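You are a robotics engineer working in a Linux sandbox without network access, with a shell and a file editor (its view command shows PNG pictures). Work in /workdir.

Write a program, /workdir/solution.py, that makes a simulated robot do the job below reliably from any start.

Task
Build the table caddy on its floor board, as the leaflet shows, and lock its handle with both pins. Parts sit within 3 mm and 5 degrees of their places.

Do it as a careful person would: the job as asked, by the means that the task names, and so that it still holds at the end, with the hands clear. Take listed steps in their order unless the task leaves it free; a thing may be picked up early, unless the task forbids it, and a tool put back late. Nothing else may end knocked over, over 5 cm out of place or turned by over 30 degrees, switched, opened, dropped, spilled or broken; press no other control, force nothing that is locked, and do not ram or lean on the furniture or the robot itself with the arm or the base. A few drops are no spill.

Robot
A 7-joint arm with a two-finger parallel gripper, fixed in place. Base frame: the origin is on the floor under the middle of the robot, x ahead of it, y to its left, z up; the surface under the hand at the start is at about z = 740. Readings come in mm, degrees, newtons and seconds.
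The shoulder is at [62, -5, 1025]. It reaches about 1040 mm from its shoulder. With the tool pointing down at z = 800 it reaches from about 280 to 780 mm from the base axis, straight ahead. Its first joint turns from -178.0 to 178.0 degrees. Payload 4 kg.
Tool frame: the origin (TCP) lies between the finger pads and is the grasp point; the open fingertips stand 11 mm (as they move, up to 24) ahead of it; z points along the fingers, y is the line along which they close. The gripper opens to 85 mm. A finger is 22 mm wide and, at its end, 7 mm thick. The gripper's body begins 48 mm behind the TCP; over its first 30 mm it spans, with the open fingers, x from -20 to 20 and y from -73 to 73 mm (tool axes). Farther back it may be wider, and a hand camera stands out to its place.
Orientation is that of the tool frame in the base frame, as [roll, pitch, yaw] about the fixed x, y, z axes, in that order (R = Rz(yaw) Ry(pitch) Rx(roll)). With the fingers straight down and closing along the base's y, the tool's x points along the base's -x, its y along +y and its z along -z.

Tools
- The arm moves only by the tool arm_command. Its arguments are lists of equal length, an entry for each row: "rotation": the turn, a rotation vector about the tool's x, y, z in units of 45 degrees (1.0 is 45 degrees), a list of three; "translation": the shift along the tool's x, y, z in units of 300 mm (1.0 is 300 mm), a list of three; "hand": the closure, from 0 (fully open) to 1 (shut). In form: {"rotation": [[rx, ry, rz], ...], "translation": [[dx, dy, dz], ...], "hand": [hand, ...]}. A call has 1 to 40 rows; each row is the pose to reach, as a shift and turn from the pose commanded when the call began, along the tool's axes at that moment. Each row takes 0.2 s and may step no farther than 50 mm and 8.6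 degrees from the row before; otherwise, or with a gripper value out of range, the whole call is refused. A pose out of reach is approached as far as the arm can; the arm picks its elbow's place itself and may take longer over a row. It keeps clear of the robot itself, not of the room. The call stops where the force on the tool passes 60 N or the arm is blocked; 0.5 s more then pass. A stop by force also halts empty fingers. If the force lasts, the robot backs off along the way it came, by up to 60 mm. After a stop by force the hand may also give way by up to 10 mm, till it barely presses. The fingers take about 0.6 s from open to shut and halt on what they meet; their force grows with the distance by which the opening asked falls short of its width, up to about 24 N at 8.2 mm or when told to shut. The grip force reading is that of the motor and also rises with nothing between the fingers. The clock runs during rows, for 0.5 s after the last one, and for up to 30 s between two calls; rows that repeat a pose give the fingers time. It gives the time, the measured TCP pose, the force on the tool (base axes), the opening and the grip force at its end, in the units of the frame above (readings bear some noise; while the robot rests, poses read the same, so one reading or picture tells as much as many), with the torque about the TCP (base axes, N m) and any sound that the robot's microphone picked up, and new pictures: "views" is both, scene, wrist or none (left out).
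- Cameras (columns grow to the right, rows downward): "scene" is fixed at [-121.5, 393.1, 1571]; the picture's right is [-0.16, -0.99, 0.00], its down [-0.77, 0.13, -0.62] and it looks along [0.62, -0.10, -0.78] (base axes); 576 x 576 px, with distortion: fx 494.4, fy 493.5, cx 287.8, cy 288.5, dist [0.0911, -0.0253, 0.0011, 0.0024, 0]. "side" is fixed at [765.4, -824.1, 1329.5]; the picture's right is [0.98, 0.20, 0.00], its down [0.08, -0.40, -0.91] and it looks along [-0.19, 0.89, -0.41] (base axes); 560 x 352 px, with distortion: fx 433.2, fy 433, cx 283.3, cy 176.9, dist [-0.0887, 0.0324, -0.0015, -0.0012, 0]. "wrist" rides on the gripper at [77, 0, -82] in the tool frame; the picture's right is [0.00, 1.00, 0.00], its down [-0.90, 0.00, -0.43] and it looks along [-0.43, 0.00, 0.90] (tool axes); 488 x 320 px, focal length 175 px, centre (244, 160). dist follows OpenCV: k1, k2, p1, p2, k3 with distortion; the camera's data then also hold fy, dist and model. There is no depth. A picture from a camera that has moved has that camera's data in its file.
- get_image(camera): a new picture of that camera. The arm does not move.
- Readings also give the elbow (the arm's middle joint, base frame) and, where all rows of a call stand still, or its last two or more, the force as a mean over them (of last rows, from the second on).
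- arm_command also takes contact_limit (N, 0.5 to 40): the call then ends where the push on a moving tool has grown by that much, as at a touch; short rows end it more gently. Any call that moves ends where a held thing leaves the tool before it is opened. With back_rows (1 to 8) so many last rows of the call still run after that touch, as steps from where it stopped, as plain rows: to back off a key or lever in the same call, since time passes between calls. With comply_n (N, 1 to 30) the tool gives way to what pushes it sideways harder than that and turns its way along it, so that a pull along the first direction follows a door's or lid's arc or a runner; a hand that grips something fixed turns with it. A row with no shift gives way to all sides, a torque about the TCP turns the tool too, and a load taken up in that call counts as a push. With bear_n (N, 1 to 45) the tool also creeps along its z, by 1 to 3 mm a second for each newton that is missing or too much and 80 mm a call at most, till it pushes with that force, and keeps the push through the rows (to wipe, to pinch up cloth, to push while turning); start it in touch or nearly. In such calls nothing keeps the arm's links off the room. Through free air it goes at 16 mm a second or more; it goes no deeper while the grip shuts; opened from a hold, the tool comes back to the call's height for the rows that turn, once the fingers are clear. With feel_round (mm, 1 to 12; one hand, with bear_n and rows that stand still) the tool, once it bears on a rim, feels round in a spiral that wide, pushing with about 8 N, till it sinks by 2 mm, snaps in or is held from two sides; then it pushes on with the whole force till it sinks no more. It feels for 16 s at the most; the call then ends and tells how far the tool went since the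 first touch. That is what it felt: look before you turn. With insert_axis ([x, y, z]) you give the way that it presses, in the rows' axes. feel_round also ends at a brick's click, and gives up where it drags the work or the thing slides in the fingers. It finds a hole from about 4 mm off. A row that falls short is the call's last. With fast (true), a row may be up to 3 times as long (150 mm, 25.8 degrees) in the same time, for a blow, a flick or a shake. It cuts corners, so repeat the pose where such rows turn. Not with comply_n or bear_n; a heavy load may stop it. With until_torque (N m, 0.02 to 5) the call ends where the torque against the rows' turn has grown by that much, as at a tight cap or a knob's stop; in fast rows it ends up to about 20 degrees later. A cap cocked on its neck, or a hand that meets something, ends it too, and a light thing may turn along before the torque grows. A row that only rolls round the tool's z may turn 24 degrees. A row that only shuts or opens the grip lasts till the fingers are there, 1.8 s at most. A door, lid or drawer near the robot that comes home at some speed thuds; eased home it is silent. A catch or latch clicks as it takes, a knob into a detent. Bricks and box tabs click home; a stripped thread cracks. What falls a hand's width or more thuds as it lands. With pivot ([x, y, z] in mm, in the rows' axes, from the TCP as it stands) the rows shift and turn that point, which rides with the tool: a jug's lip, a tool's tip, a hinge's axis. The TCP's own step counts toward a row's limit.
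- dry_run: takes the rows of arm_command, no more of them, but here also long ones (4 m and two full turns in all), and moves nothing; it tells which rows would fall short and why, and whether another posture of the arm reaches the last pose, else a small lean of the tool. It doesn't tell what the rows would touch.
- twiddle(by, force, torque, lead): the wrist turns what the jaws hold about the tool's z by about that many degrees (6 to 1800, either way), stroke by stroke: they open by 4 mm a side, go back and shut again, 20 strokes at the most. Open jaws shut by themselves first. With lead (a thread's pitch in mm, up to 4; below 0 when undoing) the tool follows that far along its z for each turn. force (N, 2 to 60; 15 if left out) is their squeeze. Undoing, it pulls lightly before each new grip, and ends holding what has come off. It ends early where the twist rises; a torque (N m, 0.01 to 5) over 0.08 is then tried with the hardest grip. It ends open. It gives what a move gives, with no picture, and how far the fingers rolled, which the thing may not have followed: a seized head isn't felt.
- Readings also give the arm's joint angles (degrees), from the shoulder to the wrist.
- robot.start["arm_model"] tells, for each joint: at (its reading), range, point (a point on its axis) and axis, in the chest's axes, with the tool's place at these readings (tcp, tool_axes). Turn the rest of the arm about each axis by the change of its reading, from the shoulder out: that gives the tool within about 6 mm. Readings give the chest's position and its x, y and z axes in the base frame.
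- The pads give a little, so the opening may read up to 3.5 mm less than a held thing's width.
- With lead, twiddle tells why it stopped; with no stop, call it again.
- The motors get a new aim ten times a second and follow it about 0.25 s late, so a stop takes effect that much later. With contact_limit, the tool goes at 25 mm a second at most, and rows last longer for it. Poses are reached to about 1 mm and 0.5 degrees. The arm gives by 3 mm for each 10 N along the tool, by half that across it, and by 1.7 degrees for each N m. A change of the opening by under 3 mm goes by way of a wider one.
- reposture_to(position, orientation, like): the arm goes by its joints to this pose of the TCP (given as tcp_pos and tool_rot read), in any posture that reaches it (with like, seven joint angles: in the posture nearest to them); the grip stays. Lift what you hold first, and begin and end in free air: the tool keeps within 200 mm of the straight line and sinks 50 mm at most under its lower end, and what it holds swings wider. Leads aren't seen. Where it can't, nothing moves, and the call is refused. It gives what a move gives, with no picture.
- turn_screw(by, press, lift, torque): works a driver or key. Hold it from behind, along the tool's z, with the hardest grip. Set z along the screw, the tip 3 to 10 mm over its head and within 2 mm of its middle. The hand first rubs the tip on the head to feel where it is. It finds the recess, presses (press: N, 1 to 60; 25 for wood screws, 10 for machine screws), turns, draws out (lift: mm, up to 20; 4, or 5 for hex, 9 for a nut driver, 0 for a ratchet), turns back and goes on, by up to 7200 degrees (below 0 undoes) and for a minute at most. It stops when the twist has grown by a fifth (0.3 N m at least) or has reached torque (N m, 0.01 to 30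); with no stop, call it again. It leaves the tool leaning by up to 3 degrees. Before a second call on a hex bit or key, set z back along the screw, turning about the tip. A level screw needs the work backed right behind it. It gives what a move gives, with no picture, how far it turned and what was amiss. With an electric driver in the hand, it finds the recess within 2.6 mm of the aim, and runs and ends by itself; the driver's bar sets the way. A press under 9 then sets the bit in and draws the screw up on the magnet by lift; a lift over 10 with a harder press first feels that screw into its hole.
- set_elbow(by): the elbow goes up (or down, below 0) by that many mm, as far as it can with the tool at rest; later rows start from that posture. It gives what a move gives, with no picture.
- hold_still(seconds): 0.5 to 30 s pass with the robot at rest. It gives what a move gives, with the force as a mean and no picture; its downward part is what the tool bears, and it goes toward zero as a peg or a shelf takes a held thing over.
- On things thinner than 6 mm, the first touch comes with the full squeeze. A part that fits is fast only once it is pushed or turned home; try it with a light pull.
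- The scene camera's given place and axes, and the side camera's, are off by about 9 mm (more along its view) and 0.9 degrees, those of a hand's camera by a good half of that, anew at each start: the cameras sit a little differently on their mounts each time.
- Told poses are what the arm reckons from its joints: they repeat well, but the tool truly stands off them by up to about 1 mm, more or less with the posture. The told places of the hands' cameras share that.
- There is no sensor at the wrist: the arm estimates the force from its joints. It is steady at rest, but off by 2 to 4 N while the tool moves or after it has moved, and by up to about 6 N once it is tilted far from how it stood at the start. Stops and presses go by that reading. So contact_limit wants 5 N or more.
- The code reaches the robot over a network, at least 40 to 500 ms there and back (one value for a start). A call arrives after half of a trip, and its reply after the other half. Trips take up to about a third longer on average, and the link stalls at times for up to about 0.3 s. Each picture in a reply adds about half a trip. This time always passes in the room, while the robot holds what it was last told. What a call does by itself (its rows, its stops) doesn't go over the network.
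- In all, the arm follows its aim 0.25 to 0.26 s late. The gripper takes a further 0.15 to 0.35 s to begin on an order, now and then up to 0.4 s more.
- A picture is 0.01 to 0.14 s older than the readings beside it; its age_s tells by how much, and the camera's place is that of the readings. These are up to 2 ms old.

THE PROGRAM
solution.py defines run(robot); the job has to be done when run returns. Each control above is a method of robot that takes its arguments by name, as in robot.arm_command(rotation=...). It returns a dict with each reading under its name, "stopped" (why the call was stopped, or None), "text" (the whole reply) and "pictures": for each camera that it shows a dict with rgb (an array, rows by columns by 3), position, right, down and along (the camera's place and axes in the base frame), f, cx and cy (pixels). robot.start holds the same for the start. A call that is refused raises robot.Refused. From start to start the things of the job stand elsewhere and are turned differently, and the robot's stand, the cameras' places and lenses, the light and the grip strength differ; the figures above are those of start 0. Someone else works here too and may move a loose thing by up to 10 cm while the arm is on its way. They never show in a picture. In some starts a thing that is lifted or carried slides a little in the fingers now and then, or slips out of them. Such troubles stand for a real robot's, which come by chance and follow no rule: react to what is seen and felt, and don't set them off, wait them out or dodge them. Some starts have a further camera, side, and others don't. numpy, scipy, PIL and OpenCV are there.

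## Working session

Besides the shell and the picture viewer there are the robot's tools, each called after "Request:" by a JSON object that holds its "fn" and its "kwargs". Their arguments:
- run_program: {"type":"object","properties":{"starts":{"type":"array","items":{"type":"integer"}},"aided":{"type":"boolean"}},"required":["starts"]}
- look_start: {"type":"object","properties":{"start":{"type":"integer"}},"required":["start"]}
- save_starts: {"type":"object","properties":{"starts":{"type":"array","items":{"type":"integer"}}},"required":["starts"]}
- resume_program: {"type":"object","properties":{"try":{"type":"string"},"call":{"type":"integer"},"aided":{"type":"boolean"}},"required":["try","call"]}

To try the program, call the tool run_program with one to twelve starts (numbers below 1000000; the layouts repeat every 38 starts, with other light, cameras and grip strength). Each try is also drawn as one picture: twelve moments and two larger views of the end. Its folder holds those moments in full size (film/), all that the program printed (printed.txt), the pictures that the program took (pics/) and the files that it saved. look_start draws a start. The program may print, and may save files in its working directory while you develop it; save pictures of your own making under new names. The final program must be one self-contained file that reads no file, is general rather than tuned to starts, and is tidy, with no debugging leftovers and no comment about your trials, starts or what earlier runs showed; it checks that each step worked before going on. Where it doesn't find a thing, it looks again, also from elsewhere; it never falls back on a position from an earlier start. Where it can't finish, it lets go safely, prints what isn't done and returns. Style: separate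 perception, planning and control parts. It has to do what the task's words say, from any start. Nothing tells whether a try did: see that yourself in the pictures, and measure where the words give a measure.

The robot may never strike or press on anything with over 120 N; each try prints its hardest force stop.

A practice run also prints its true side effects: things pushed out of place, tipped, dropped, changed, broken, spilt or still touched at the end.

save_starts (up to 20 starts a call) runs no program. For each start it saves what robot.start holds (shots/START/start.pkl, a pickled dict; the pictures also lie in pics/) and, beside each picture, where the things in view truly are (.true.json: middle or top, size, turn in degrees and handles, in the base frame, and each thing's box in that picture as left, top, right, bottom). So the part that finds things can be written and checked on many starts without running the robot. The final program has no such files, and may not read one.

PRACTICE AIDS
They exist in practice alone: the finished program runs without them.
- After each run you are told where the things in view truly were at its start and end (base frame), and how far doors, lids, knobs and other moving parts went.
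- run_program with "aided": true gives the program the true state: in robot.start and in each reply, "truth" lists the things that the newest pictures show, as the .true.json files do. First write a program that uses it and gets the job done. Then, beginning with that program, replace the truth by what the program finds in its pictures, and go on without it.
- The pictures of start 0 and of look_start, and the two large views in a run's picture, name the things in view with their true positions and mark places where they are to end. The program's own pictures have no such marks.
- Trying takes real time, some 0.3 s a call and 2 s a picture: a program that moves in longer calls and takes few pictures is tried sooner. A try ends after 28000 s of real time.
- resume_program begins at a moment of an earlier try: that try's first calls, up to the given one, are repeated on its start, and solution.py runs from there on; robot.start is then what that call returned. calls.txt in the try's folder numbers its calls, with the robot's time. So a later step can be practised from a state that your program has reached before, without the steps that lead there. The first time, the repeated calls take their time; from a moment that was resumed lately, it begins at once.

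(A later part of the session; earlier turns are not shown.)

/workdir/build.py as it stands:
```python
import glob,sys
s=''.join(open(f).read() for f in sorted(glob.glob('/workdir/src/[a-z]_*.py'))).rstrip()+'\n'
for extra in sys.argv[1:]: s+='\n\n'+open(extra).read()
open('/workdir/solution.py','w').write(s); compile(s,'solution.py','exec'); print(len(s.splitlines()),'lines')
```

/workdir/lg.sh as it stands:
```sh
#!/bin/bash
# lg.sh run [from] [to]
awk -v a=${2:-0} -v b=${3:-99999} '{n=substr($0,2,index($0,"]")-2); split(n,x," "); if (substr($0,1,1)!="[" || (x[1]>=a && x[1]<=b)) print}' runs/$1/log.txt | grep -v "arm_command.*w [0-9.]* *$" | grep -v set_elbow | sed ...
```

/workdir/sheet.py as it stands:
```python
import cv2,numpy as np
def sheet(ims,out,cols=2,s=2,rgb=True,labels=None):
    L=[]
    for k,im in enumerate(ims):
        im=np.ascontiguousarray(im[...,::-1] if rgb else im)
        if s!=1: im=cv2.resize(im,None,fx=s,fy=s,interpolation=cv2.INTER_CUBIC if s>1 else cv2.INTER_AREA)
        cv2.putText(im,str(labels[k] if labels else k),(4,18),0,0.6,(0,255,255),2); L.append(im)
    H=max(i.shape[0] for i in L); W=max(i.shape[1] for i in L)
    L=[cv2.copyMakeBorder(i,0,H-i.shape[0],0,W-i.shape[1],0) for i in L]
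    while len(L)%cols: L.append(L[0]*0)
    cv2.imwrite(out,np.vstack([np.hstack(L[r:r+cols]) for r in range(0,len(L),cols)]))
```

View /workdir/v/a.png

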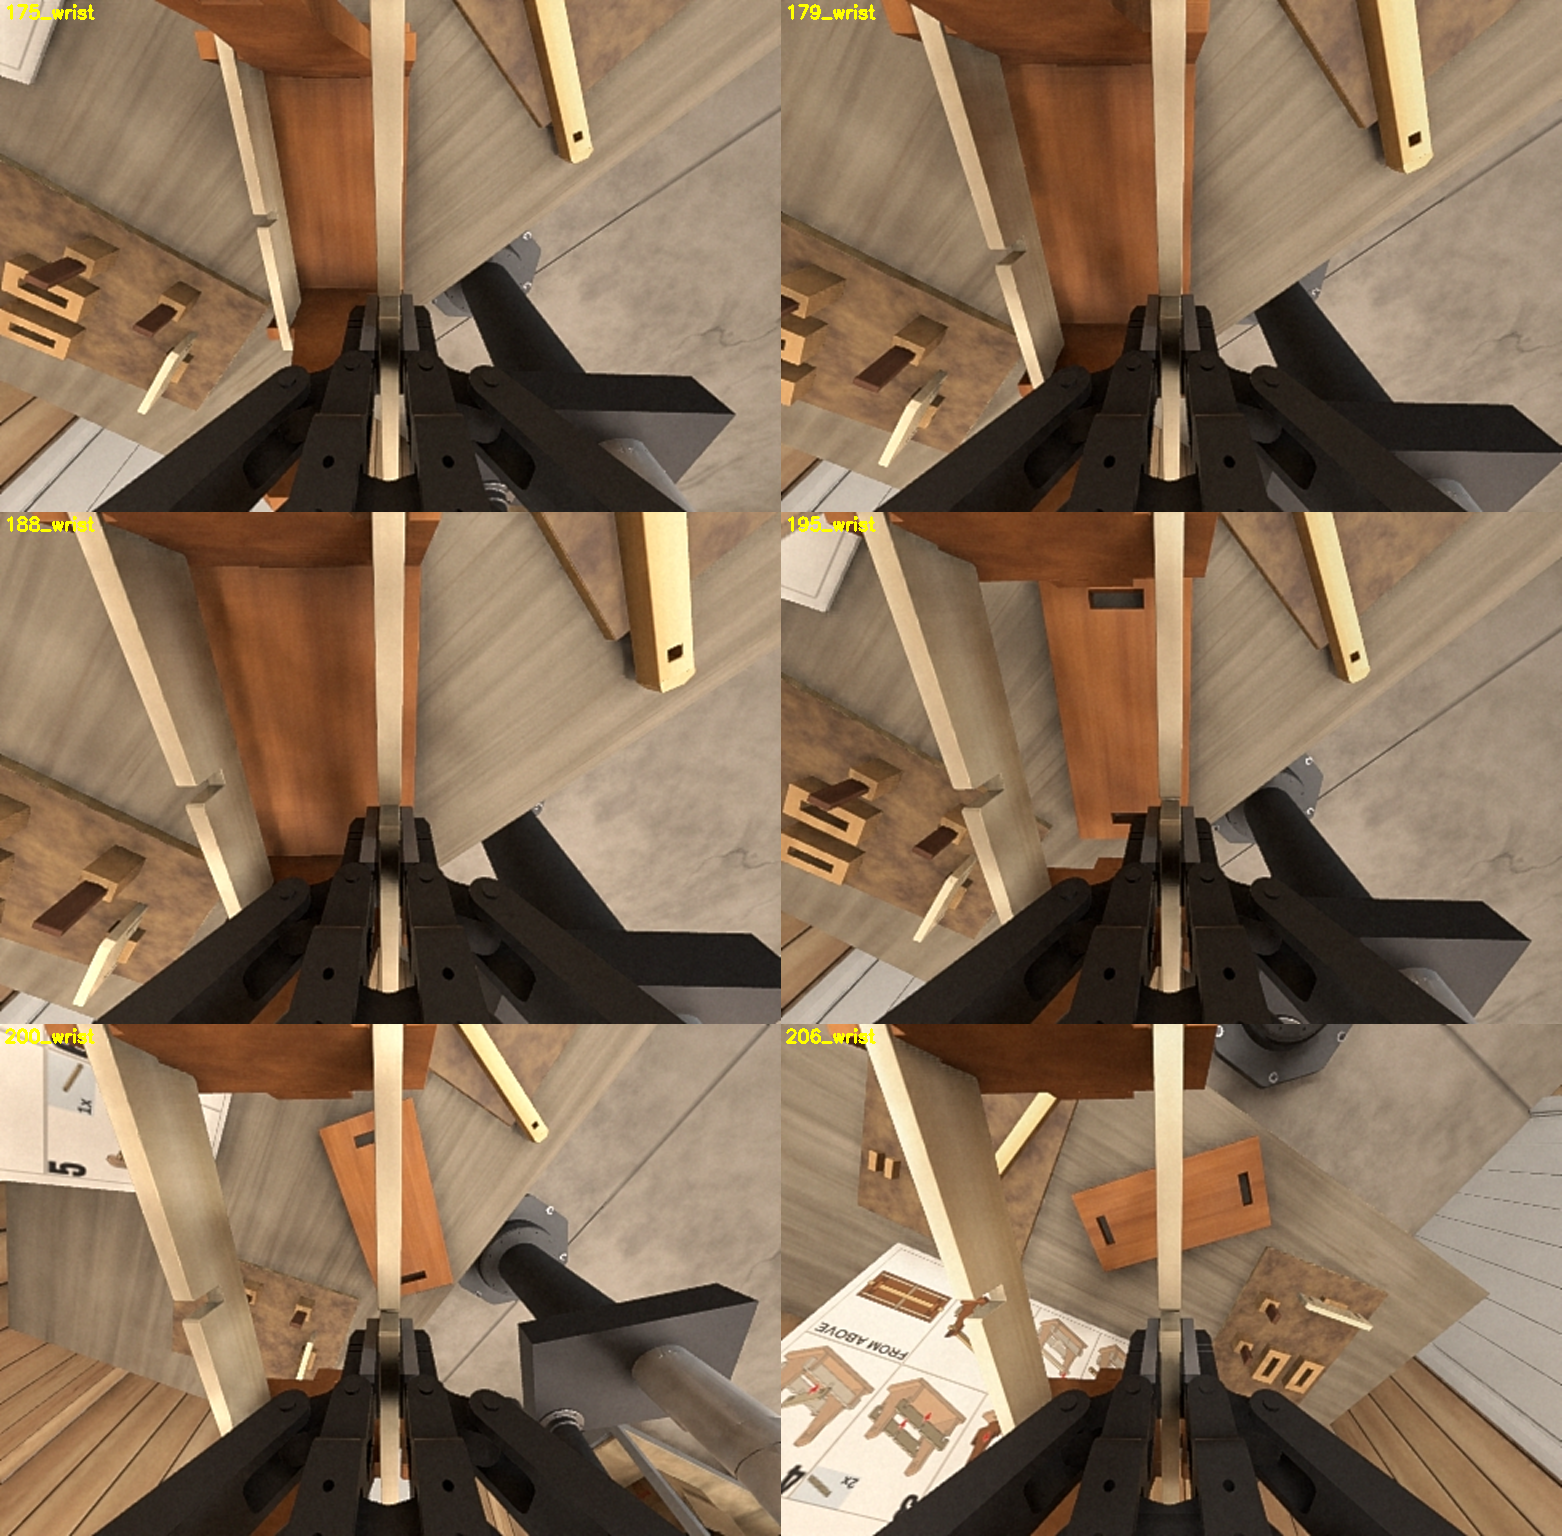

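View /workdir/runs/029_start506/film.png

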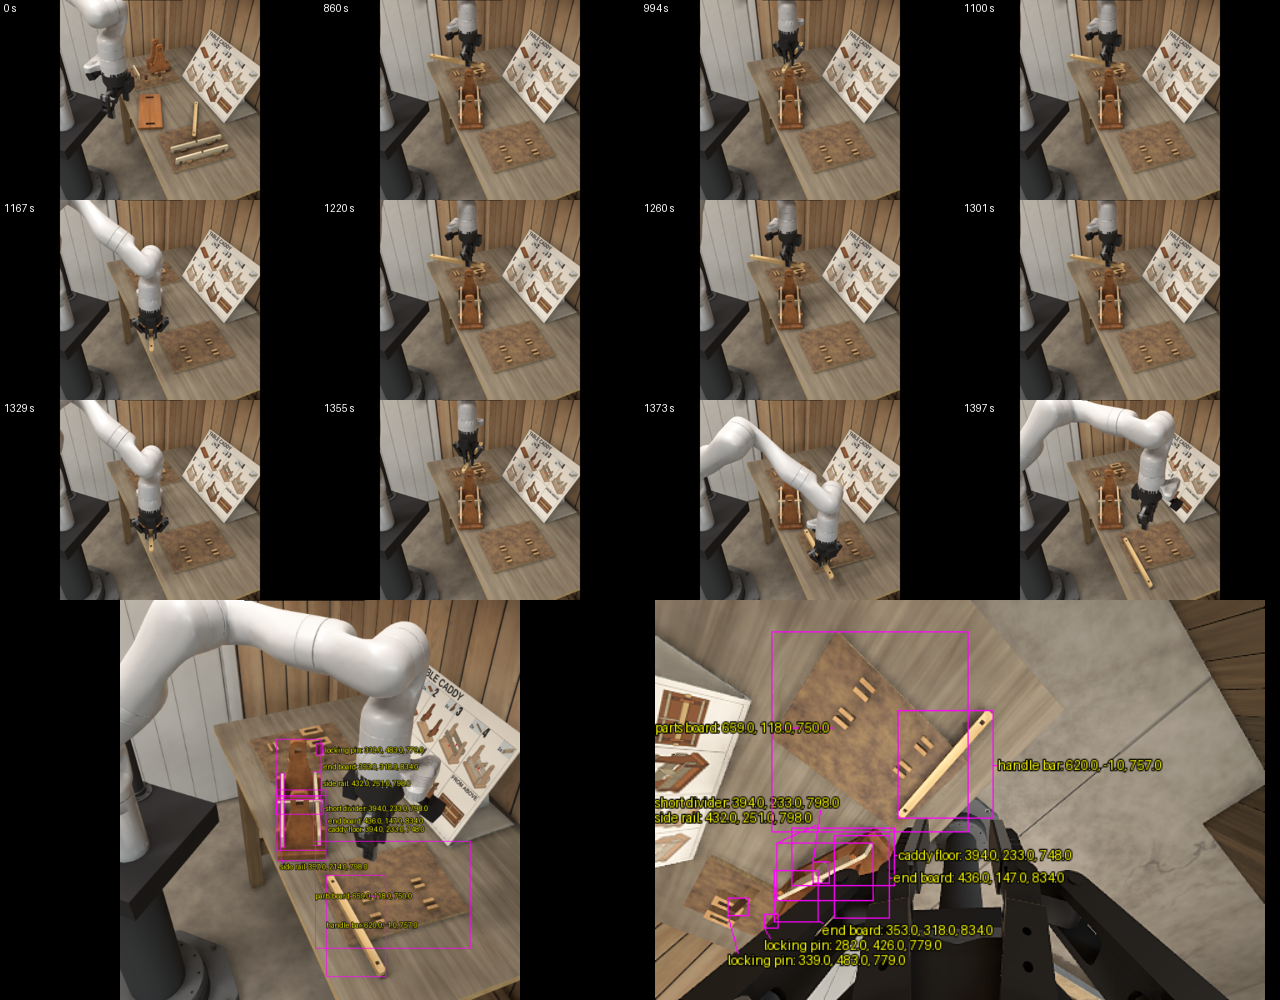

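View /workdir/runs/029_start511/film.png

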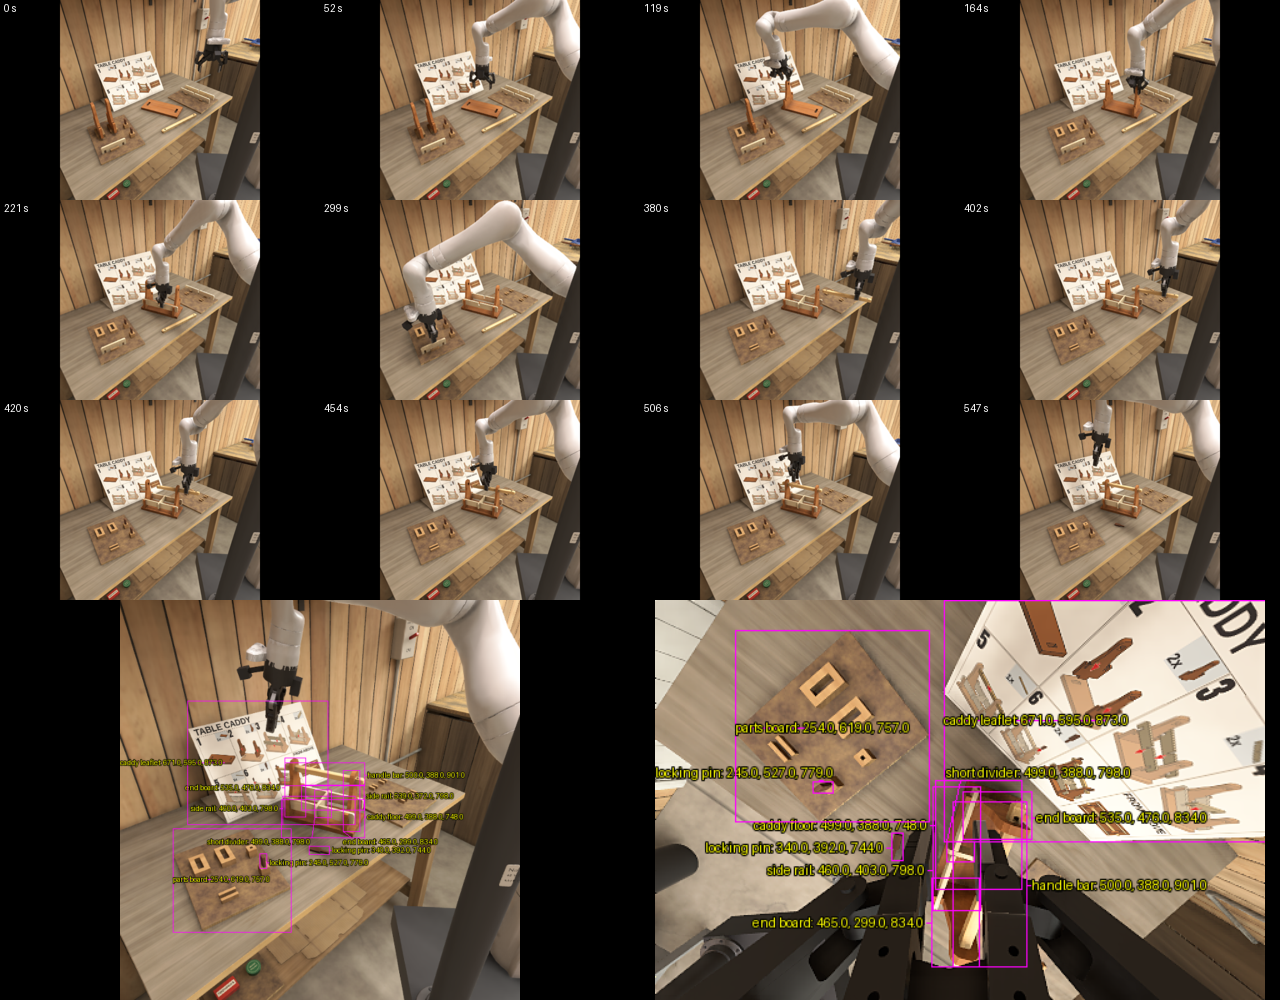

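```bash
cd /workdir; cut -c1-170 runs/029_start511/calls.txt | sed -n 295,340p | paste - - - ; ls runs/029_start511/pics | grep png | tail -14| tr '\n' ' '; echo; cut -c1-170 runs/029_start506/calls.txt | sed -n 195,300p | paste - - - - ; python build.py x_debug.py
```

```text
295 483.3 s arm_command	296 492.1 s arm_command	297 497.0 s arm_command
298 498.4 s arm_command	299 499.7 s arm_command	300 501.5 s arm_command
301 503.7 s arm_command	302 505.0 s hold_still	303 505.3 s get_image
304 505.7 s get_image	305 508.9 s arm_command	306 510.2 s hold_still
307 510.5 s get_image	308 510.9 s get_image	309 511.3 s get_image
310 515.3 s arm_command	311 518.4 s arm_command	312 519.7 s hold_still
313 520.0 s get_image	314 520.4 s get_image	315 522.0 s arm_command
316 524.4 s arm_command	317 526.1 s arm_command	318 527.6 s arm_command
319 529.0 s arm_command	320 530.8 s arm_command	321 533.6 s arm_command
322 537.6 s arm_command	323 539.4 s arm_command	324 541.6 s arm_command
304_scene.png 307_wrist.png 308_scene.png 315_wrist.png 316_scene.png 320_wrist.png 321_scene.png 330_wrist.png 331_scene.png 334_scene.png 335_wrist.png 336_side.png 340_wrist.png 341_scene.png 
195 338.6 s hold_still	196 338.9 s get_image	197 339.3 s get_image	198 339.7 s get_image
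199 343.9 s arm_command	200 345.1 s hold_still	201 345.4 s get_image	202 345.8 s get_image
203 350.0 s arm_command	204 351.3 s hold_still	205 351.5 s get_image	206 351.9 s get_image
207 356.1 s arm_command	208 357.3 s hold_still	209 357.6 s get_image	210 357.9 s get_image
211 363.7 s arm_command	212 365.9 s arm_command	213 367.1 s hold_still	214 367.4 s get_image
215 367.9 s get_image	216 369.4 s arm_command	217 371.8 s arm_command	218 373.3 s arm_command
219 375.1 s arm_command	220 377.1 s arm_command	221 383.0 s arm_command	222 384.2 s hold_still
223 384.5 s get_image	224 384.8 s get_image	225 389.5 s arm_command	226 390.8 s hold_still
227 391.0 s get_image	228 391.5 s get_image	229 391.9 s get_image	230 395.8 s arm_command
231 397.0 s hold_still	232 397.3 s get_image	233 397.7 s get_image	234 398.1 s get_image
235 402.9 s arm_command	236 404.2 s hold_still	237 404.4 s get_image	238 404.8 s get_image
239 409.5 s arm_command	240 410.8 s hold_still	241 411.1 s get_image	242 411.4 s get_image
243 411.8 s get_image	244 415.8 s arm_command	245 417.0 s hold_still	246 417.3 s get_image
247 417.6 s get_image	248 418.0 s get_image	249 422.8 s arm_command	250 424.0 s hold_still
251 424.2 s get_image	252 424.6 s get_image	253 429.3 s arm_command	254 430.6 s hold_still
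255 430.8 s get_image	256 431.2 s get_image	257 431.6 s get_image	258 435.6 s arm_command
259 436.9 s hold_still	260 437.1 s get_image	261 437.5 s get_image	262 437.9 s get_image
263 442.6 s arm_command	264 443.9 s hold_still	265 444.1 s get_image	266 444.5 s get_image
267 449.2 s arm_command	268 450.5 s hold_still	269 450.7 s get_image	270 451.1 s get_image
271 451.6 s get_image	272 455.5 s arm_command	273 456.7 s hold_still	274 457.0 s get_image
275 457.4 s get_image	276 457.7 s get_image	277 462.5 s arm_command	278 463.8 s hold_still
279 464.0 s get_image	280 464.4 s get_image	281 469.1 s arm_command	282 470.4 s hold_still
283 470.6 s get_image	284 471.0 s get_image	285 471.4 s get_image	286 475.4 s arm_command
287 476.6 s hold_still	288 476.9 s get_image	289 477.3 s get_image	290 477.6 s get_image
291 482.4 s arm_command	292 483.6 s hold_still	293 483.9 s get_image	294 484.3 s get_image
295 488.9 s arm_command	296 490.2 s hold_still	297 490.4 s get_image	298 490.8 s get_image
299 491.2 s get_image	300 495.1 s arm_command		
2683 lines
```

Request:
{"fn": "run_program", "kwargs": {"starts": [500,506,511]}}

```text
start 500: the program ran to its end; ended at 735 s after 401 calls; force stops 0; side effects: none; picture: runs/030_start500/film.png
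truly, at the start (base frame, mm): caddy floor middle [443.0, 392.0, 748.0], turned -178.0 degrees; end board middle [293.0, 716.0, 845.0], turned 55.0 degrees; side rail middle [684.0, 245.0, 767.0], turned 46.0 degrees; end board middle [346.0, 679.0, 845.0], turned 55.0 degrees; side rail middle [726.0, 204.0, 767.0], turned 46.0 degrees; short divider middle [242.0, 593.0, 767.0], turned -35.0 degrees; handle bar middle [591.0, 262.0, 757.0], turned 29.0 degrees; locking pin middle [338.0, 555.0, 779.0], turned -35.0 degrees; locking pin middle [384.0, 621.0, 779.0], turned -35.0 degrees; parts board middle [673.0, 255.0, 750.0], turned -44.0 degrees
truly, at the end (base frame, mm): caddy floor middle [445.0, 392.0, 748.0], turned -178.0 degrees; end board middle [540.0, 395.0, 834.0], turned 92.0 degrees; side rail middle [444.0, 434.0, 798.0], turned 2.0 degrees; end board middle [350.0, 389.0, 834.0], turned 92.0 degrees; side rail middle [447.0, 350.0, 798.0], turned 2.0 degrees; short divider middle [445.0, 392.0, 798.0], turned 92.0 degrees; handle bar middle [446.0, 392.0, 901.0], turned -178.0 degrees; locking pin middle [340.0, 388.0, 913.0], turned -178.0 degrees; locking pin middle [551.0, 396.0, 913.0], turned -178.0 degrees; caddy leaflet middle [740.0, 552.0, 873.0], turned -43.0 degrees; parts board middle [673.0, 255.0, 750.0], turned -44.0 degrees; parts board middle [316.0, 645.0, 757.0], turned -35.0 degrees
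The caddy is built and its handle is locked with both pins.
troubles: 0 [] t 732.4

start 506: the program ran to its end; ended at 1169 s after 744 calls; force stops 0; side effects: none; picture: runs/030_start506/film.png
truly, at the start (base frame, mm): caddy floor middle [394.0, 233.0, 748.0], turned 116.0 degrees; end board middle [266.0, 593.0, 845.0], turned 45.0 degrees; side rail middle [669.0, 107.0, 767.0], turned 42.0 degrees; end board middle [311.0, 546.0, 845.0], turned 45.0 degrees; side rail middle [707.0, 63.0, 767.0], turned 42.0 degrees; short divider middle [194.0, 480.0, 767.0], turned -45.0 degrees; handle bar middle [617.0, 264.0, 755.0], turned 104.0 degrees; locking pin middle [282.0, 426.0, 779.0], turned -45.0 degrees; locking pin middle [339.0, 483.0, 779.0], turned -45.0 degrees
truly, at the end (base frame, mm): caddy floor middle [395.0, 232.0, 748.0], turned 116.0 degrees; end board middle [353.0, 318.0, 834.0], turned 26.0 degrees; side rail middle [433.0, 251.0, 798.0], turned -64.0 degrees; end board middle [437.0, 147.0, 834.0], turned 26.0 degrees; side rail middle [357.0, 214.0, 798.0], turned -64.0 degrees; short divider middle [395.0, 233.0, 798.0], turned -154.0 degrees; handle bar middle [395.0, 233.0, 901.0], turned 116.0 degrees; locking pin middle [349.0, 328.0, 913.0], turned -64.0 degrees; locking pin middle [441.0, 138.0, 913.0], turned -64.0 degrees; parts board middle [659.0, 118.0, 750.0], turned -48.0 degrees; parts board middle [276.0, 519.0, 757.0], turned -45.0 degrees; caddy leaflet middle [659.0, 509.0, 873.0], turned -43.0 degrees
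The caddy is built and its handle is locked with both pins.
troubles: 23 ['203:floor board is not where it was', '217:floor board is not where it was', '231:floor board is not where it was', '245:floor board is not where it was'] t 1167.9

start 511: the program ran to its end; ended at 699 s after 418 calls; force stops 0; side effects: none; picture: runs/030_start511/film.png
truly, at the start (base frame, mm): caddy floor middle [498.0, 384.0, 748.0], turned 68.0 degrees; end board middle [258.0, 694.0, 845.0], turned 35.0 degrees; side rail middle [633.0, 167.0, 767.0], turned 48.0 degrees; end board middle [295.0, 640.0, 845.0], turned 35.0 degrees; side rail middle [676.0, 128.0, 767.0], turned 48.0 degrees; short divider middle [168.0, 595.0, 767.0], turned -55.0 degrees; handle bar middle [361.0, 279.0, 748.0], turned -52.0 degrees; locking pin middle [245.0, 527.0, 779.0], turned -55.0 degrees; locking pin middle [311.0, 573.0, 779.0], turned -55.0 degrees; parts board middle [622.0, 177.0, 750.0], turned -42.0 degrees
truly, at the end (base frame, mm): caddy floor middle [498.0, 385.0, 748.0], turned 68.0 degrees; end board middle [533.0, 472.0, 834.0], turned -22.0 degrees; side rail middle [537.0, 369.0, 798.0], turned -112.0 degrees; end board middle [463.0, 296.0, 834.0], turned -22.0 degrees; side rail middle [459.0, 400.0, 798.0], turned 68.0 degrees; short divider middle [499.0, 384.0, 798.0], turned 158.0 degrees; handle bar middle [499.0, 385.0, 901.0], turned 68.0 degrees; locking pin middle [460.0, 286.0, 913.0], turned -112.0 degrees; locking pin middle [538.0, 483.0, 913.0], turned -111.0 degrees; caddy leaflet middle [671.0, 595.0, 873.0], turned -46.0 degrees; parts board middle [622.0, 177.0, 750.0], turned -42.0 degrees; parts board middle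 [255.0, 619.0, 757.0], turned -55.0 degrees
The caddy is built and its handle is locked with both pins.
troubles: 0 [] t 697.8
```

```bash
cd /workdir; ./lg.sh 030_start506 180 250; ls runs/030_start506/o20*; ./lg.sh 030_start506 480 580 | cut -c1-130 | tail -30
cat > solution.py <<'E'
def run(robot):
    s=robot.start
    print(s['text'][:900])
E
```

```text
[181 330] arm_command 4 [393.6 231.6 818.8] F [0.7 1.5 2.6] w 8.1  4 touch
[181 330] pushed: short -0.4 off [0.85 0.67 -0.38 0.21 0.24 0.11] [43.7 31.9 12.6 112.6 -11. 36.5 2.1]
[186 336] follow_up divider True moved [0. 0.27 0.05 -0.34 0.02 0.19] wr0.99/76 sc0.90/34 
[186 336] TAKE handle bar w16 tip[-56. 0. -7.] tilt5
[191 346] follow_up handle bar True moved [0.71 -0.11 1.52 -0.25 0.23 0.02] wr1.00/85 sc0.98/106 
[198 359] taken w 16.0 [30.1 55.9 -4.3 65. 8.7 57.4 67.2]
[200 368] ENTER [-92. 0. 145. 0. 0. 0.] w16 tip[-56. 0. -7.] tilt0
[203 369] hold handle bar True 0.0 slid [0.78 0.02 0.5 0.03 -0.22 -0.27] wr1.00/45 sc0.97/39 
[203 369] follow_up floor board False moved [0. 0. 0. 0. 0. 0.] wr0.00/0 sc0.00/0 
[203 369] TROUBLE the floor board is not where it was
[203 369] SEEK floor board [395.12 232.72 747.8 ]
[213 382] follow_up floor board True moved [0.07 -0.04 -0.19 0.01 -0.03 -0.02] wr0.86/43 sc0.98/58 wr1.00/87 
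[214 388] ENTER [-92. 0. 145. 0. 0. 0.] w16 tip[-56. 0. -7.] tilt0
[217 390] hold handle bar True 0.0 slid [0.82 -0.24 0.66 0.04 -0.2 -0.24] wr1.00/45 sc0.96/27 
[217 390] follow_up floor board False moved [0. 0. 0. 0. 0. 0.] wr0.00/0 sc0.00/0 
[217 390] TROUBLE the floor board is not where it was
[217 390] SEEK floor board [395.13 232.81 747.62]
[227 402] follow_up floor board True moved [-0.1 -0.11 -0.15 -0. -0.01 0. ] wr0.88/43 sc0.98/59 wr1.00/87 
[228 408] ENTER [-92. 0. 145. 0. 0. 0.] w16 tip[-56. 0. -7.] tilt0
[231 410] hold handle bar True 0.0 slid [0.79 -0.18 0.81 0.02 -0.31 -0.24] wr1.00/45 sc1.00/29 
[231 410] follow_up floor board False moved [0. 0. 0. 0. 0. 0.] wr0.00/0 sc0.00/0 
[231 410] TROUBLE the floor board is not where it was
[231 410] SEEK floor board [395.27 232.77 747.47]
[241 423] follow_up floor board True moved [0.4 -0.04 0.03 0.01 -0.01 -0.01] wr0.95/43 sc0.98/58 wr1.00/87 
[242 429] ENTER [-92. 0. 145. 0. 0. 0.] w16 tip[-56. 0. -7.] tilt0
[245 430] hold handle bar True 0.0 slid [1.04 -0.22 0.75 0.05 -0.22 -0.25] wr0.98/46 sc0.97/29 
[245 430] follow_up floor board False moved [0. 0. 0. 0. 0. 0.] wr0.00/0 sc0.00/0 
[245 430] TROUBLE the floor board is not where it was
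[245 430] SEEK floor board [395.13 233.14 747.5 ]
runs/030_start506/o203_hold.jpg
runs/030_start506/o203_up.jpg
[483 778] TROUBLE the floor board is not where it was
[483 778] SEEK floor board [395.21 232.84 747.81]
[493 791] follow_up floor board True moved [0.14 0.06 -0.1 0.01 0.01 -0.01] wr0.91/43 sc0.98/58 wr1.00/87 
[494 797] ENTER [-92. 0. 145. 0. 0. 0.] w16 tip[-56. 0. -7.] tilt0
[497 798] hold handle bar True 0.0 slid [0.63 -0.31 0.2 -0.01 0.07 -0.21] wr0.89/45 sc1.00/27 
[497 798] follow_up floor board False moved [0. 0. 0. 0. 0. 0.] wr0.00/0 sc0.00/0 
[497 798] TROUBLE the floor board is not where it was
[497 798] SEEK floor board [395.09 232.94 747.71]
[507 811] follow_up floor board True moved [-0.06 0.06 -0.18 -0. -0. 0.01] wr0.93/43 sc0.98/58 wr1.00/87 
[508 817] ENTER [-92. 0. 145. 0. 0. 0.] w16 tip[-56. 0. -7.] tilt0
[511 818] hold handle bar True 9.9 slid [0.38 -0.11 1.18 0.01 0.75 -0.18] wr1.00/46 sc0.96/27 
[511 818] follow_up floor board False moved [0. 0. 0. 0. 0. 0.] wr0.00/0 sc0.00/0 
[511 818] TROUBLE the floor board is not where it was
[511 818] SEEK floor board [395.07 232.86 747.53]
[521 831] follow_up floor board True moved [-0.02 -0.13 0.06 0.01 0. -0.02] wr0.93/43 sc0.98/59 wr0.99/87 
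[524 844] ENTER [92. 0. 145. 0. 0. 180.] w16 tip[-55. 0. -6.] tilt1
[527 846] hold handle bar True 0.0 slid [-0.35 0.09 0.14 -0.03 1.26 -0.09] wr1.00/49 sc1.00/35 
[527 846] follow_up floor board True moved [-0.02 -0.07 0.27 -0.05 -0.06 -0.01] wr0.00/0 sc0.97/58 
[531 850] hold handle bar True 0.0 slid [-0.17 0.1 -0.15 -0.04 0.64 -0.08] wr1.00/44 sc0.99/32 
[531 850] follow_up floor board True moved [-0.4 -0.11 0.23 -0.03 -0.02 0.01] wr0.00/0 sc0.98/59 
[539 860] follow_up floor board True moved [-0.31 -0.12 0.18 -0.02 -0.01 -0.01] wr0.00/0 sc0.98/60 
[544 866] follow_up floor board True moved [-0.13 -0.03 0.15 -0.01 0.01 0.02] wr0.00/0 sc0.98/59 
[548 870] follow_up floor board True moved [0.15 -0.11 0.08 -0.01 0. -0.11] wr0.00/0 sc0.97/60 
[552 874] follow_up floor board True moved [0.08 -0.4 -0.31 -0.01 0. 0.02] wr1.00/10 sc0.98/58 
[556 879] follow_up floor board True moved [0.43 -0.36 -0.08 0.09 -0.04 0.08] wr1.00/19 sc0.98/57 
[560 883] follow_up floor board True moved [0.05 -0.41 -0.46 0.02 0.01 0.06] wr1.00/19 sc0.98/58 
[566 891] follow_up handle bar True moved [1.21 -0.02 -0.49 0.25 0.38 -0.3 ] barx 89.9 wr1.00/72 sc0.96/55 
[566 891] TAKE handle bar w16 tip[38. 0. -10.] tilt1
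[572 903] follow_up handle bar True moved [0.34 -0.32 -0.02 -0.38 -0.35 0.04] barx 89.6 wr1.00/89 sc0.98/41 
[578 914] taken w 16.0 [54.1 23.5 17.5 103.9 -8.9 53.9 -97.1]
```

Request:
{"fn": "resume_program", "kwargs": {"try": "029_start511", "call": 324}}

```text
start 511: the program ran to its end; ended at 542 s after 0 calls; force stops 0; side effects: none; picture: runs/031_start511/film.png
truly, at the start (base frame, mm): caddy floor middle [498.0, 384.0, 748.0], turned 68.0 degrees; end board middle [258.0, 694.0, 845.0], turned 35.0 degrees; side rail middle [633.0, 167.0, 767.0], turned 48.0 degrees; end board middle [295.0, 640.0, 845.0], turned 35.0 degrees; side rail middle [676.0, 128.0, 767.0], turned 48.0 degrees; short divider middle [168.0, 595.0, 767.0], turned -55.0 degrees; handle bar middle [361.0, 279.0, 748.0], turned -52.0 degrees; locking pin middle [245.0, 527.0, 779.0], turned -55.0 degrees; locking pin middle [311.0, 573.0, 779.0], turned -55.0 degrees; parts board middle [622.0, 177.0, 750.0], turned -42.0 degrees
truly, at the end (base frame, mm): caddy floor middle [499.0, 388.0, 748.0], turned 68.0 degrees; end board middle [535.0, 476.0, 834.0], turned -21.0 degrees; side rail middle [460.0, 403.0, 798.0], turned 68.0 degrees; end board middle [465.0, 299.0, 834.0], turned -21.0 degrees; side rail middle [539.0, 372.0, 798.0], turned -112.0 degrees; short divider middle [499.0, 388.0, 798.0], turned -21.0 degrees; handle bar middle [500.0, 388.0, 901.0], turned 68.0 degrees; locking pin middle [245.0, 527.0, 779.0], turned -55.0 degrees; locking pin middle [340.0, 392.0, 744.0], turned -121.0 degrees; caddy leaflet middle [671.0, 595.0, 873.0], turned -46.0 degrees; parts board middle [254.0, 619.0, 757.0], turned -55.0 degrees
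time: 541.6
tcp_pos: [460.5, 516.3, 1070.5]
tool_rot: [177.3, -14.1, 88.0]
force: [-1.0, 0.7, 0.3]
wrist_torque: [-0.11, -0.11, -0.13]
width: 20.1
grip_force: 0.0
joint angles: [50.3, 40.1, 3.7, 45.6, -9.5, 81.9, 40.2]
elbow: [236.9, 205.0, 1346.1]
joints allow a turn about the tool's z of: [230.0, -150.0]
chest position: [0.0, 0.0, 1024.9]
chest axes: [[1.0, 0.0, 0.0], [0.0, 1.0, 0.0], [0.0, 0.0, 1.0]]
```

```bash
cd /workdir; for r in 021 022 023 024 025 026 027 030; do ls -d runs/${r}_start* >/dev/null 2>&1 && { echo "run $r"; python summ.py $r 130 2>/dev/null; }; done | cut -c1-150; ./lg.sh 028_start331 190 290 | cut -c1-150
```

```text
run 021
234  e. e. s. sx10~10. d. hE~10 hE h p. px22x23x24.  cpu 72.1
241  e. e~10. s. s. d. hE hE p. p.  cpu 65.6
243  e~10. e[79:end board 1] e<thud'>[105:end board 1] e>N[142:end board 1] e>N[184:end board 1 has shifte] e>e. e. s. s. d. hE hE p[4  cpu 276.
244  e. e. s. s. d. hE hE p. p.  cpu 64.4
245  e. e. s~10[107:side rail 2 has slid t]~10>N. s~10x17. s. d. hE hE p. p.  cpu 100.
251  e. e. s. s. dx17. hE hE[366:handle bar does not go] hE p. p.  cpu 78.3
252  e. e. s. s. d. hE hE p.[319:pin 1] p.  cpu 75.8
253  e. e. s. s. d. hE hE p. p.  cpu 67.4
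255  e. e. s. s. d. hE hE px23. h p.  cpu 67.4
256  e<thud'>[45:end board 2] e>N e>N e>N e>N e>N e>N e>N e>N e>N e>N[258:end board 2 has shifte] e>N e>N e>N e[326:end board 2 has sh  cpu 612.
259  e. e. s. s. d. hE hE p. p.  cpu 64.4
261  e~10~10~10. e~10. s. s. d. hE[225:floor board]E~10[239:floor board]E~10 hE p~10[405:pin 1 has slid too far][410:no way to bring p  cpu 112.
run 022
300  e. e. s. s. d<thud'>[173:divider] d>N. d[245:floor board]. h[280:handle bar] hE hE p<thud'>[421:pin 2] p>N p>N p[488:pin 2] p[522  cpu 220.
301  e[44:arm did not get throug]. e. s[126:side rail 1] s>r. s[184:arm did not get throug] s[193:arm did not get throug] s[202:arm di  cpu 146.
302  e. e. s[107:side rail 1] s. s. d<thud'>[212:divider] d>N. d. hE hE[408:handle bar jams in its] h p. p.  cpu 103.
303  eS. e. s~10[117:floor board]. s. d[193:divider] d[218:divider] d>e. dS~10S~10. hE hE p<thud'>[449:pin 2] p>N. p>e~10. p. p.  cpu 136.
304  e. e. s[104:side rail 2] s<thud'>[127:robot refused a move:][130:side rail 2][152:no way to bring side r][211:no way to bring sid  cpu 248.
305  e. ex15. s[121:side rail 2] s>N s>e. sx17. s. d. h[320:handle bar] h[361:arm did not get throug][367:arm did not get throug][373:  cpu 129.
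306  e[45:arm did not get throug]. e. s[114:side rail 1] s~10. s. d[223:divider] d[261:floor board]~10. h[302:handle bar] hE hE p. p.  cpu 97.1
307  e. e. s<thud'>[108:side rail 2] s>eS~10. s~10. s[216:side rail 1] s<thud'>[241:side rail 1] s. dx17. h[348:handle bar] h<thud'>[3  cpu 169.
308  e. e. s. s. d[170:floor board]. h[207:handle bar] h<thud,>[246:handle bar] h[273:handle bar] h[300:handle bar][322:no way to brin  cpu 336.
309  e~10. e~10. s<thud'>[115:side rail 2] s. s~10. d. h<thud'>[255:handle bar] hE hE p~10. p<thud'>[428:pin 1] p>N[463:pin 1 has shif  cpu 131.
310  e. e[76:floor board]. s. s. d. h<thud'>[218:handle bar] hE hE p<thud'>[366:pin 2] p[393:pin 2][415:no way to bring pin 2][442:no   cpu 419.
311  e. e. s<thud'>[108:side rail 2] s>e. s~10[181:floor board]~10. sx18. d~10~10. h[309:handle bar has shifted] h[330:handle bar] hE   cpu 139.
run 023
run 024
run 025
run 026
387  e<thud'>[48:end board 2] e>N e. e. s. s[198:side rail 2] s. d. hE hE h h p.[482:pin 2] p. h  cpu 96.5
390  e~10. e~10. s. s. d. hE hE p. p.  cpu 57.4
393  e. e. sx9~10. s. d. hE hE h p. p.  cpu 59.5
396  eS. e. sx12~10. s. d. hE hE h p. p.  cpu 59.0
400  e. e. s. s. d~10. hE hE p. p. h  cpu 60.1
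401  e. e. s. s~10. d. hE hE h h p. p. h  cpu 68.7
402  e~10x4~10. e. s. s. d. hE hE p. p.  cpu 59.6
406  e. e. s. s. d. hE hE h px24. p.  cpu 60.6
409  e. e. s. s. d. hE hE h p. px22x24~10x27. h  cpu 62.9
413  e~10. e~10. s. s[144:side rail 1] s>N[181:side rail 1] s>e~10. s. d~10. hE hE p~10[432:pin 2 has slid too far]~10[437:no way to b  cpu 189.
415  e. e~10. s~10x11~10. s. d. hE[281:handle bar has shifted] hE[304:floor board has shifte] hE h p. p.  cpu 66.3
417  e. e. s. s. d. hE hE p. p.  cpu 55.4
run 027
312  e. e. s<thud'>[105:side rail 1] s>N s~10.[186:no way to bring side r] s>rx12.[293:side rail 1] s. d[352:floor board]. h[399:handl  cpu 188.
313  e. e. s[107:floor board]. s. d[188:divider] d. h[250:handle bar] hE~10 hE p<thud'>[495:pin 2] p. px23.  cpu 118.
314  e. e[77:floor board]. s. s. d[186:divider] d>N. d. h[292:handle bar] hE hE h p. p.  cpu 113.
315  e. e. s<thud,>[106:side rail 1] s>e.[159:side rail 1] s>N. s. s[257:floor board]. d~10~10. h<thud,>[347:handle bar]  cpu 209.
316  e. e~10~10x17x3~10. s. s~10[184:side rail 1 has slid t]~10>N~10[193:side rail 1 has slid t]~10>N. s. d[275:divider] d. hE hE h p<  cpu 199.
317  e. e. s. s. d<thud'>[170:divider] d>e. d. h[264:handle bar] h<thud,>[303:handle bar]  cpu 184.
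318  e. e. s. s. d. h[191:handle bar] h<thud'>[230:handle bar][268:no way to bring handle][295:no way to bring handle][328:no way to b  cpu 560.
319  e. e. s. s[139:arm did not get throug]~10>N. s. d. h[251:handle bar] hE hE h[423:no way to bring pin 1][428:no way to bring pin 1  cpu 459.
320  ex16. e~10. s<thud'>[131:side rail 1] s. s. d. h[254:handle bar] hE[292:floor board]E hE h p<thud'>[456:pin 2] p>N. p>N p>N p[550  cpu 180.
321  e~10. e. s<thud'>[128:side rail 1] s>e. s. s<thud'>[233:side rail 2] s>e~10. s[309:floor board]~10x14~10[343:floor board]<thud,>>  cpu 145.
322  e. e. s<thud'>[111:side rail 2] s>r. s. s. d. h[269:arm did not get throug][336:no way to bring handle][411:no way to bring handl  cpu 812.
323  e. e~10[76:floor board]. s<thud'>[122:side rail 1] s>N~10.[176:side rail 1] s>N. s[230:robot refused a move:][236:arm did not get  cpu 102.
run 030
500  e. e. s~10. s. d. hE~10 hE p. p.  cpu 52.9
506  e. e. s. s. d. hE[203:floor board]E[217:floor board]E[231:floor board]E[245:floor board]E[259:floor board]E[273:floor board]E[287  cpu 77.6
511 R e. e. s. s~10. d. hE hE h p. p.  cpu 54.6
[192 412] follow_up side rail 1 True moved [-0.36 -0.34 0.16 -0.31 0.25 0.09] wr0.94/179 sc0.92/73 err [0.9 0.2 0.1] tilt 90
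[192 412] TAKE side rail 1 w8 tip[-20. 0. -8.] tilt90
[196 426] TROUBLE the arm did not get through
[201 433] follow_up floor board True moved [-0.18 0.22 -0.12 0.03 -0.02 0.02] sc0.99/113 wr0.89/121 si0.93/43 err [1.2 0.5 -1.1] tilt 0
[201 433] follow_up end kit True moved [0.07 0.2 -0.04 0.02 0.01 0. ] sc0.89/252 wr0.93/130 si0.89/39 
[201 433] follow_up rail kit True moved [-0.31 0.75 0.1 0.01 -0. -0.04] sc0.94/103 wr0.83/23 si0.86/87 
[201 433] follow_up side rail 1 True moved [-0.29 -1. -1.21 -0.24 -0.04 -0.04] sc0.91/73 wr0.00/0 si0.93/75 err [2.1 1.2 0.3] tilt 90
[201 433] follow_up handle bar True moved [0.59 -0.52 0.06 0.15 -0.21 -0.23] sc0.98/62 wr1.00/28 si0.96/49 err [0.9 0.1 -0.3] tilt 0
[201 433] TAKE side rail 1 w8 tip[-20. 0. -8.] tilt90
[208 451] follow_up side rail 1 True moved [-1.53 0.6 0.58 -0.2 -0.25 -0.04] wr0.93/184 sc0.87/30 err [1.5 0.6 1.9] tilt 90
[215 465] taken w 8.0 [59.7 63.7 15.3 127.8 129.9 86.2 -16.8]
[215 465] PUT floor board [0. -42. 42. 0. 0. 0.] w8 tip[-20. 0. -8.] tilt0
[219 475] hold side rail 1 True 0.0 slid [0.96 0.22 0.74 -0.1 -0.05 -0.06] wr0.98/106 sc0.98/87 err [-0.7 -0.3 -2.2] tilt 0
[219 475] follow_up floor board True moved [-0.09 0.18 0.47 0.01 -0.02 -0.08] wr0.99/94 sc0.97/113 err [1. 0.5 -0.6] tilt 0
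[223 481] hold side rail 1 True 0.0 slid [1. 0.25 0.85 -0.27 -0.09 -0.08] wr0.98/107 sc0.95/74 err [0. -0.4 -1.6] tilt 0
[223 481] follow_up floor board True moved [0.4 -0.14 0.39 0.02 0.01 0.08] wr0.91/104 sc0.99/113 err [1.3 0.8 -0.2] tilt 0
[229 493] arm_command 6 [369.4 427.8 831.7] F [0.7 0.5 2.7] w 8.0  5 touch
[229 493] HOME 16.3
[232 494] hold side rail 1 True 0.0 slid [0.69 0.5 1.01 -0.31 -0.22 0.04] wr0.98/107 sc0.90/70 err [0. -0.6 -2.1] tilt 0
[232 494] pushed: short 16.1 off [-0.04 -0.1 16.08 0.16 0.22 -0.31] [44.8 43.4 -15.2 85.8 12.4 52.5 -5.9]
[237 503] hold side rail 1 True 0.0 slid [0.96 0.34 0.78 -0.17 -0.06 -0. ] wr0.98/105 sc0.98/89 err [0.2 -0.7 -1.9] tilt 0
[237 503] follow_up floor board True moved [-0.17 0.2 -0.24 0. -0.01 0.02] wr0.95/93 sc0.98/113 err [1.1 0.8 -0.4] tilt 0
[241 509] hold side rail 1 True 0.0 slid [0.75 0.37 0.71 -0.35 -0.11 -0.01] wr0.96/107 sc0.96/74 err [-0.4 -0.7 -2.2] tilt 0
[241 509] follow_up floor board True moved [-0.53 -0.14 0.15 0. 0.04 -0.02] wr0.98/104 sc0.99/113 err [0.9 0.2 -0.3] tilt 0
[248 523] arm_command 5 [368.6 427.1 813.6] F [0.4 -2. 3.2] w 8.0  5 touch
[248 523] pushed: short -1.6 off [-0.51 0.36 -1.59 0.02 0.09 0.14] [45.1 44.9 -14.7 86.9 12.9 50. -6. ]
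[253 528] follow_up side rail 1 True moved [0.54 -0.27 -0.13 -0.19 0.04 -0.04] wr0.92/178 sc0.96/75 err [1. 0.2 -0.5] tilt 0
[253 528] TAKE side rail 2 w8 tip[-20. 0. -8.] tilt0
[258 537] follow_up side rail 2 True moved [-1.65 -0.56 -0.38 0.05 0.02 -0.07] wr0.92/222 sc0.92/60 err [1.5 0.4 -0.6] tilt 0
[265 553] taken w 8.0 [10.9 49.7 -6.8 72.6 6.4 58.2 8.5]
[265 553] PUT floor board [0. 42. 42. 0. 0. 0.] w8 tip[-20. 0. -8.] tilt0
[269 562] hold side rail 2 True 9.9 slid [-0.64 0.77 6.35 -0.2 -5.7 -0.03] wr0.95/108 sc0.99/104 err [-0.2 -0.6 -0. ] tilt 5
[269 562] follow_up floor board True moved [0.54 0.57 0.26 0.01 -0. -0. ] wr0.47/17 sc1.00/113 err [1.1 1.1 -0.2] tilt 0
[273 566] hold side rail 2 True 0.0 slid [-0.19 0.66 6.9 -0.22 -5.69 -0.08] wr0.97/108 sc0.98/106 err [0.1 -0.7 -0.4] tilt 0
[273 566] follow_up floor board True moved [-0.08 -0.36 -0.41 0.01 0.02 -0.01] wr1.00/17 sc0.99/113 err [1.4 0.8 -0.6] tilt 0
[277 572] hold side rail 2 True 0.0 slid [-0.35 0.72 6.63 -0.09 -5.68 -0.11] wr0.96/109 sc1.00/103 err [-0. -0.6 -0.4] tilt 0
[277 572] follow_up floor board True moved [-0.04 0.16 0.28 -0. 0.03 0.03] wr0.95/19 sc1.00/84 err [1.2 0.9 -0.4] tilt 0
[283 584] arm_command 6 [298.4 474. 838.7] F [-0.7 1.2 2.4] w 8.0  5 touch
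[283 584] HOME 18.2
[286 585] hold side rail 2 True 0.0 slid [-0.62 0.71 6.45 -0.22 -5.67 -0.09] wr0.93/108 sc0.97/91 err [-0.5 -0.5 0. ] tilt 0
[286 585] pushed: short 18.4 off [0.23 0.31 18.36 0.05 0.08 -0.02] [53.5 40.1 -15.9 91.9 15.2 44.5 -17.8]
```

```bash
cd /workdir; cat > pc.py <<'E'
import sys,cv2,numpy as np
from sheet import sheet
d=sys.argv[1]; x0,y0,x1,y1=map(int,sys.argv[4].split(',')); names=sys.argv[5:]
ims=[cv2.imread(f'runs/{d}/pics/{n}.png')[y0:y1,x0:x1] for n in names]
sheet(ims,'v/a.png',cols=int(sys.argv[2]),s=float(sys.argv[3]),rgb=False,labels=names)
E
python pc.py 029_start500 3 3.2 240,200,400,400 180_scene 189_scene 196_scene; cp v/a.png v/b.png; python pc.py 029_start500 3 3.5 180,0,310,320 179_wrist 188_wrist 195_wrist
```

```text
(no output)
```

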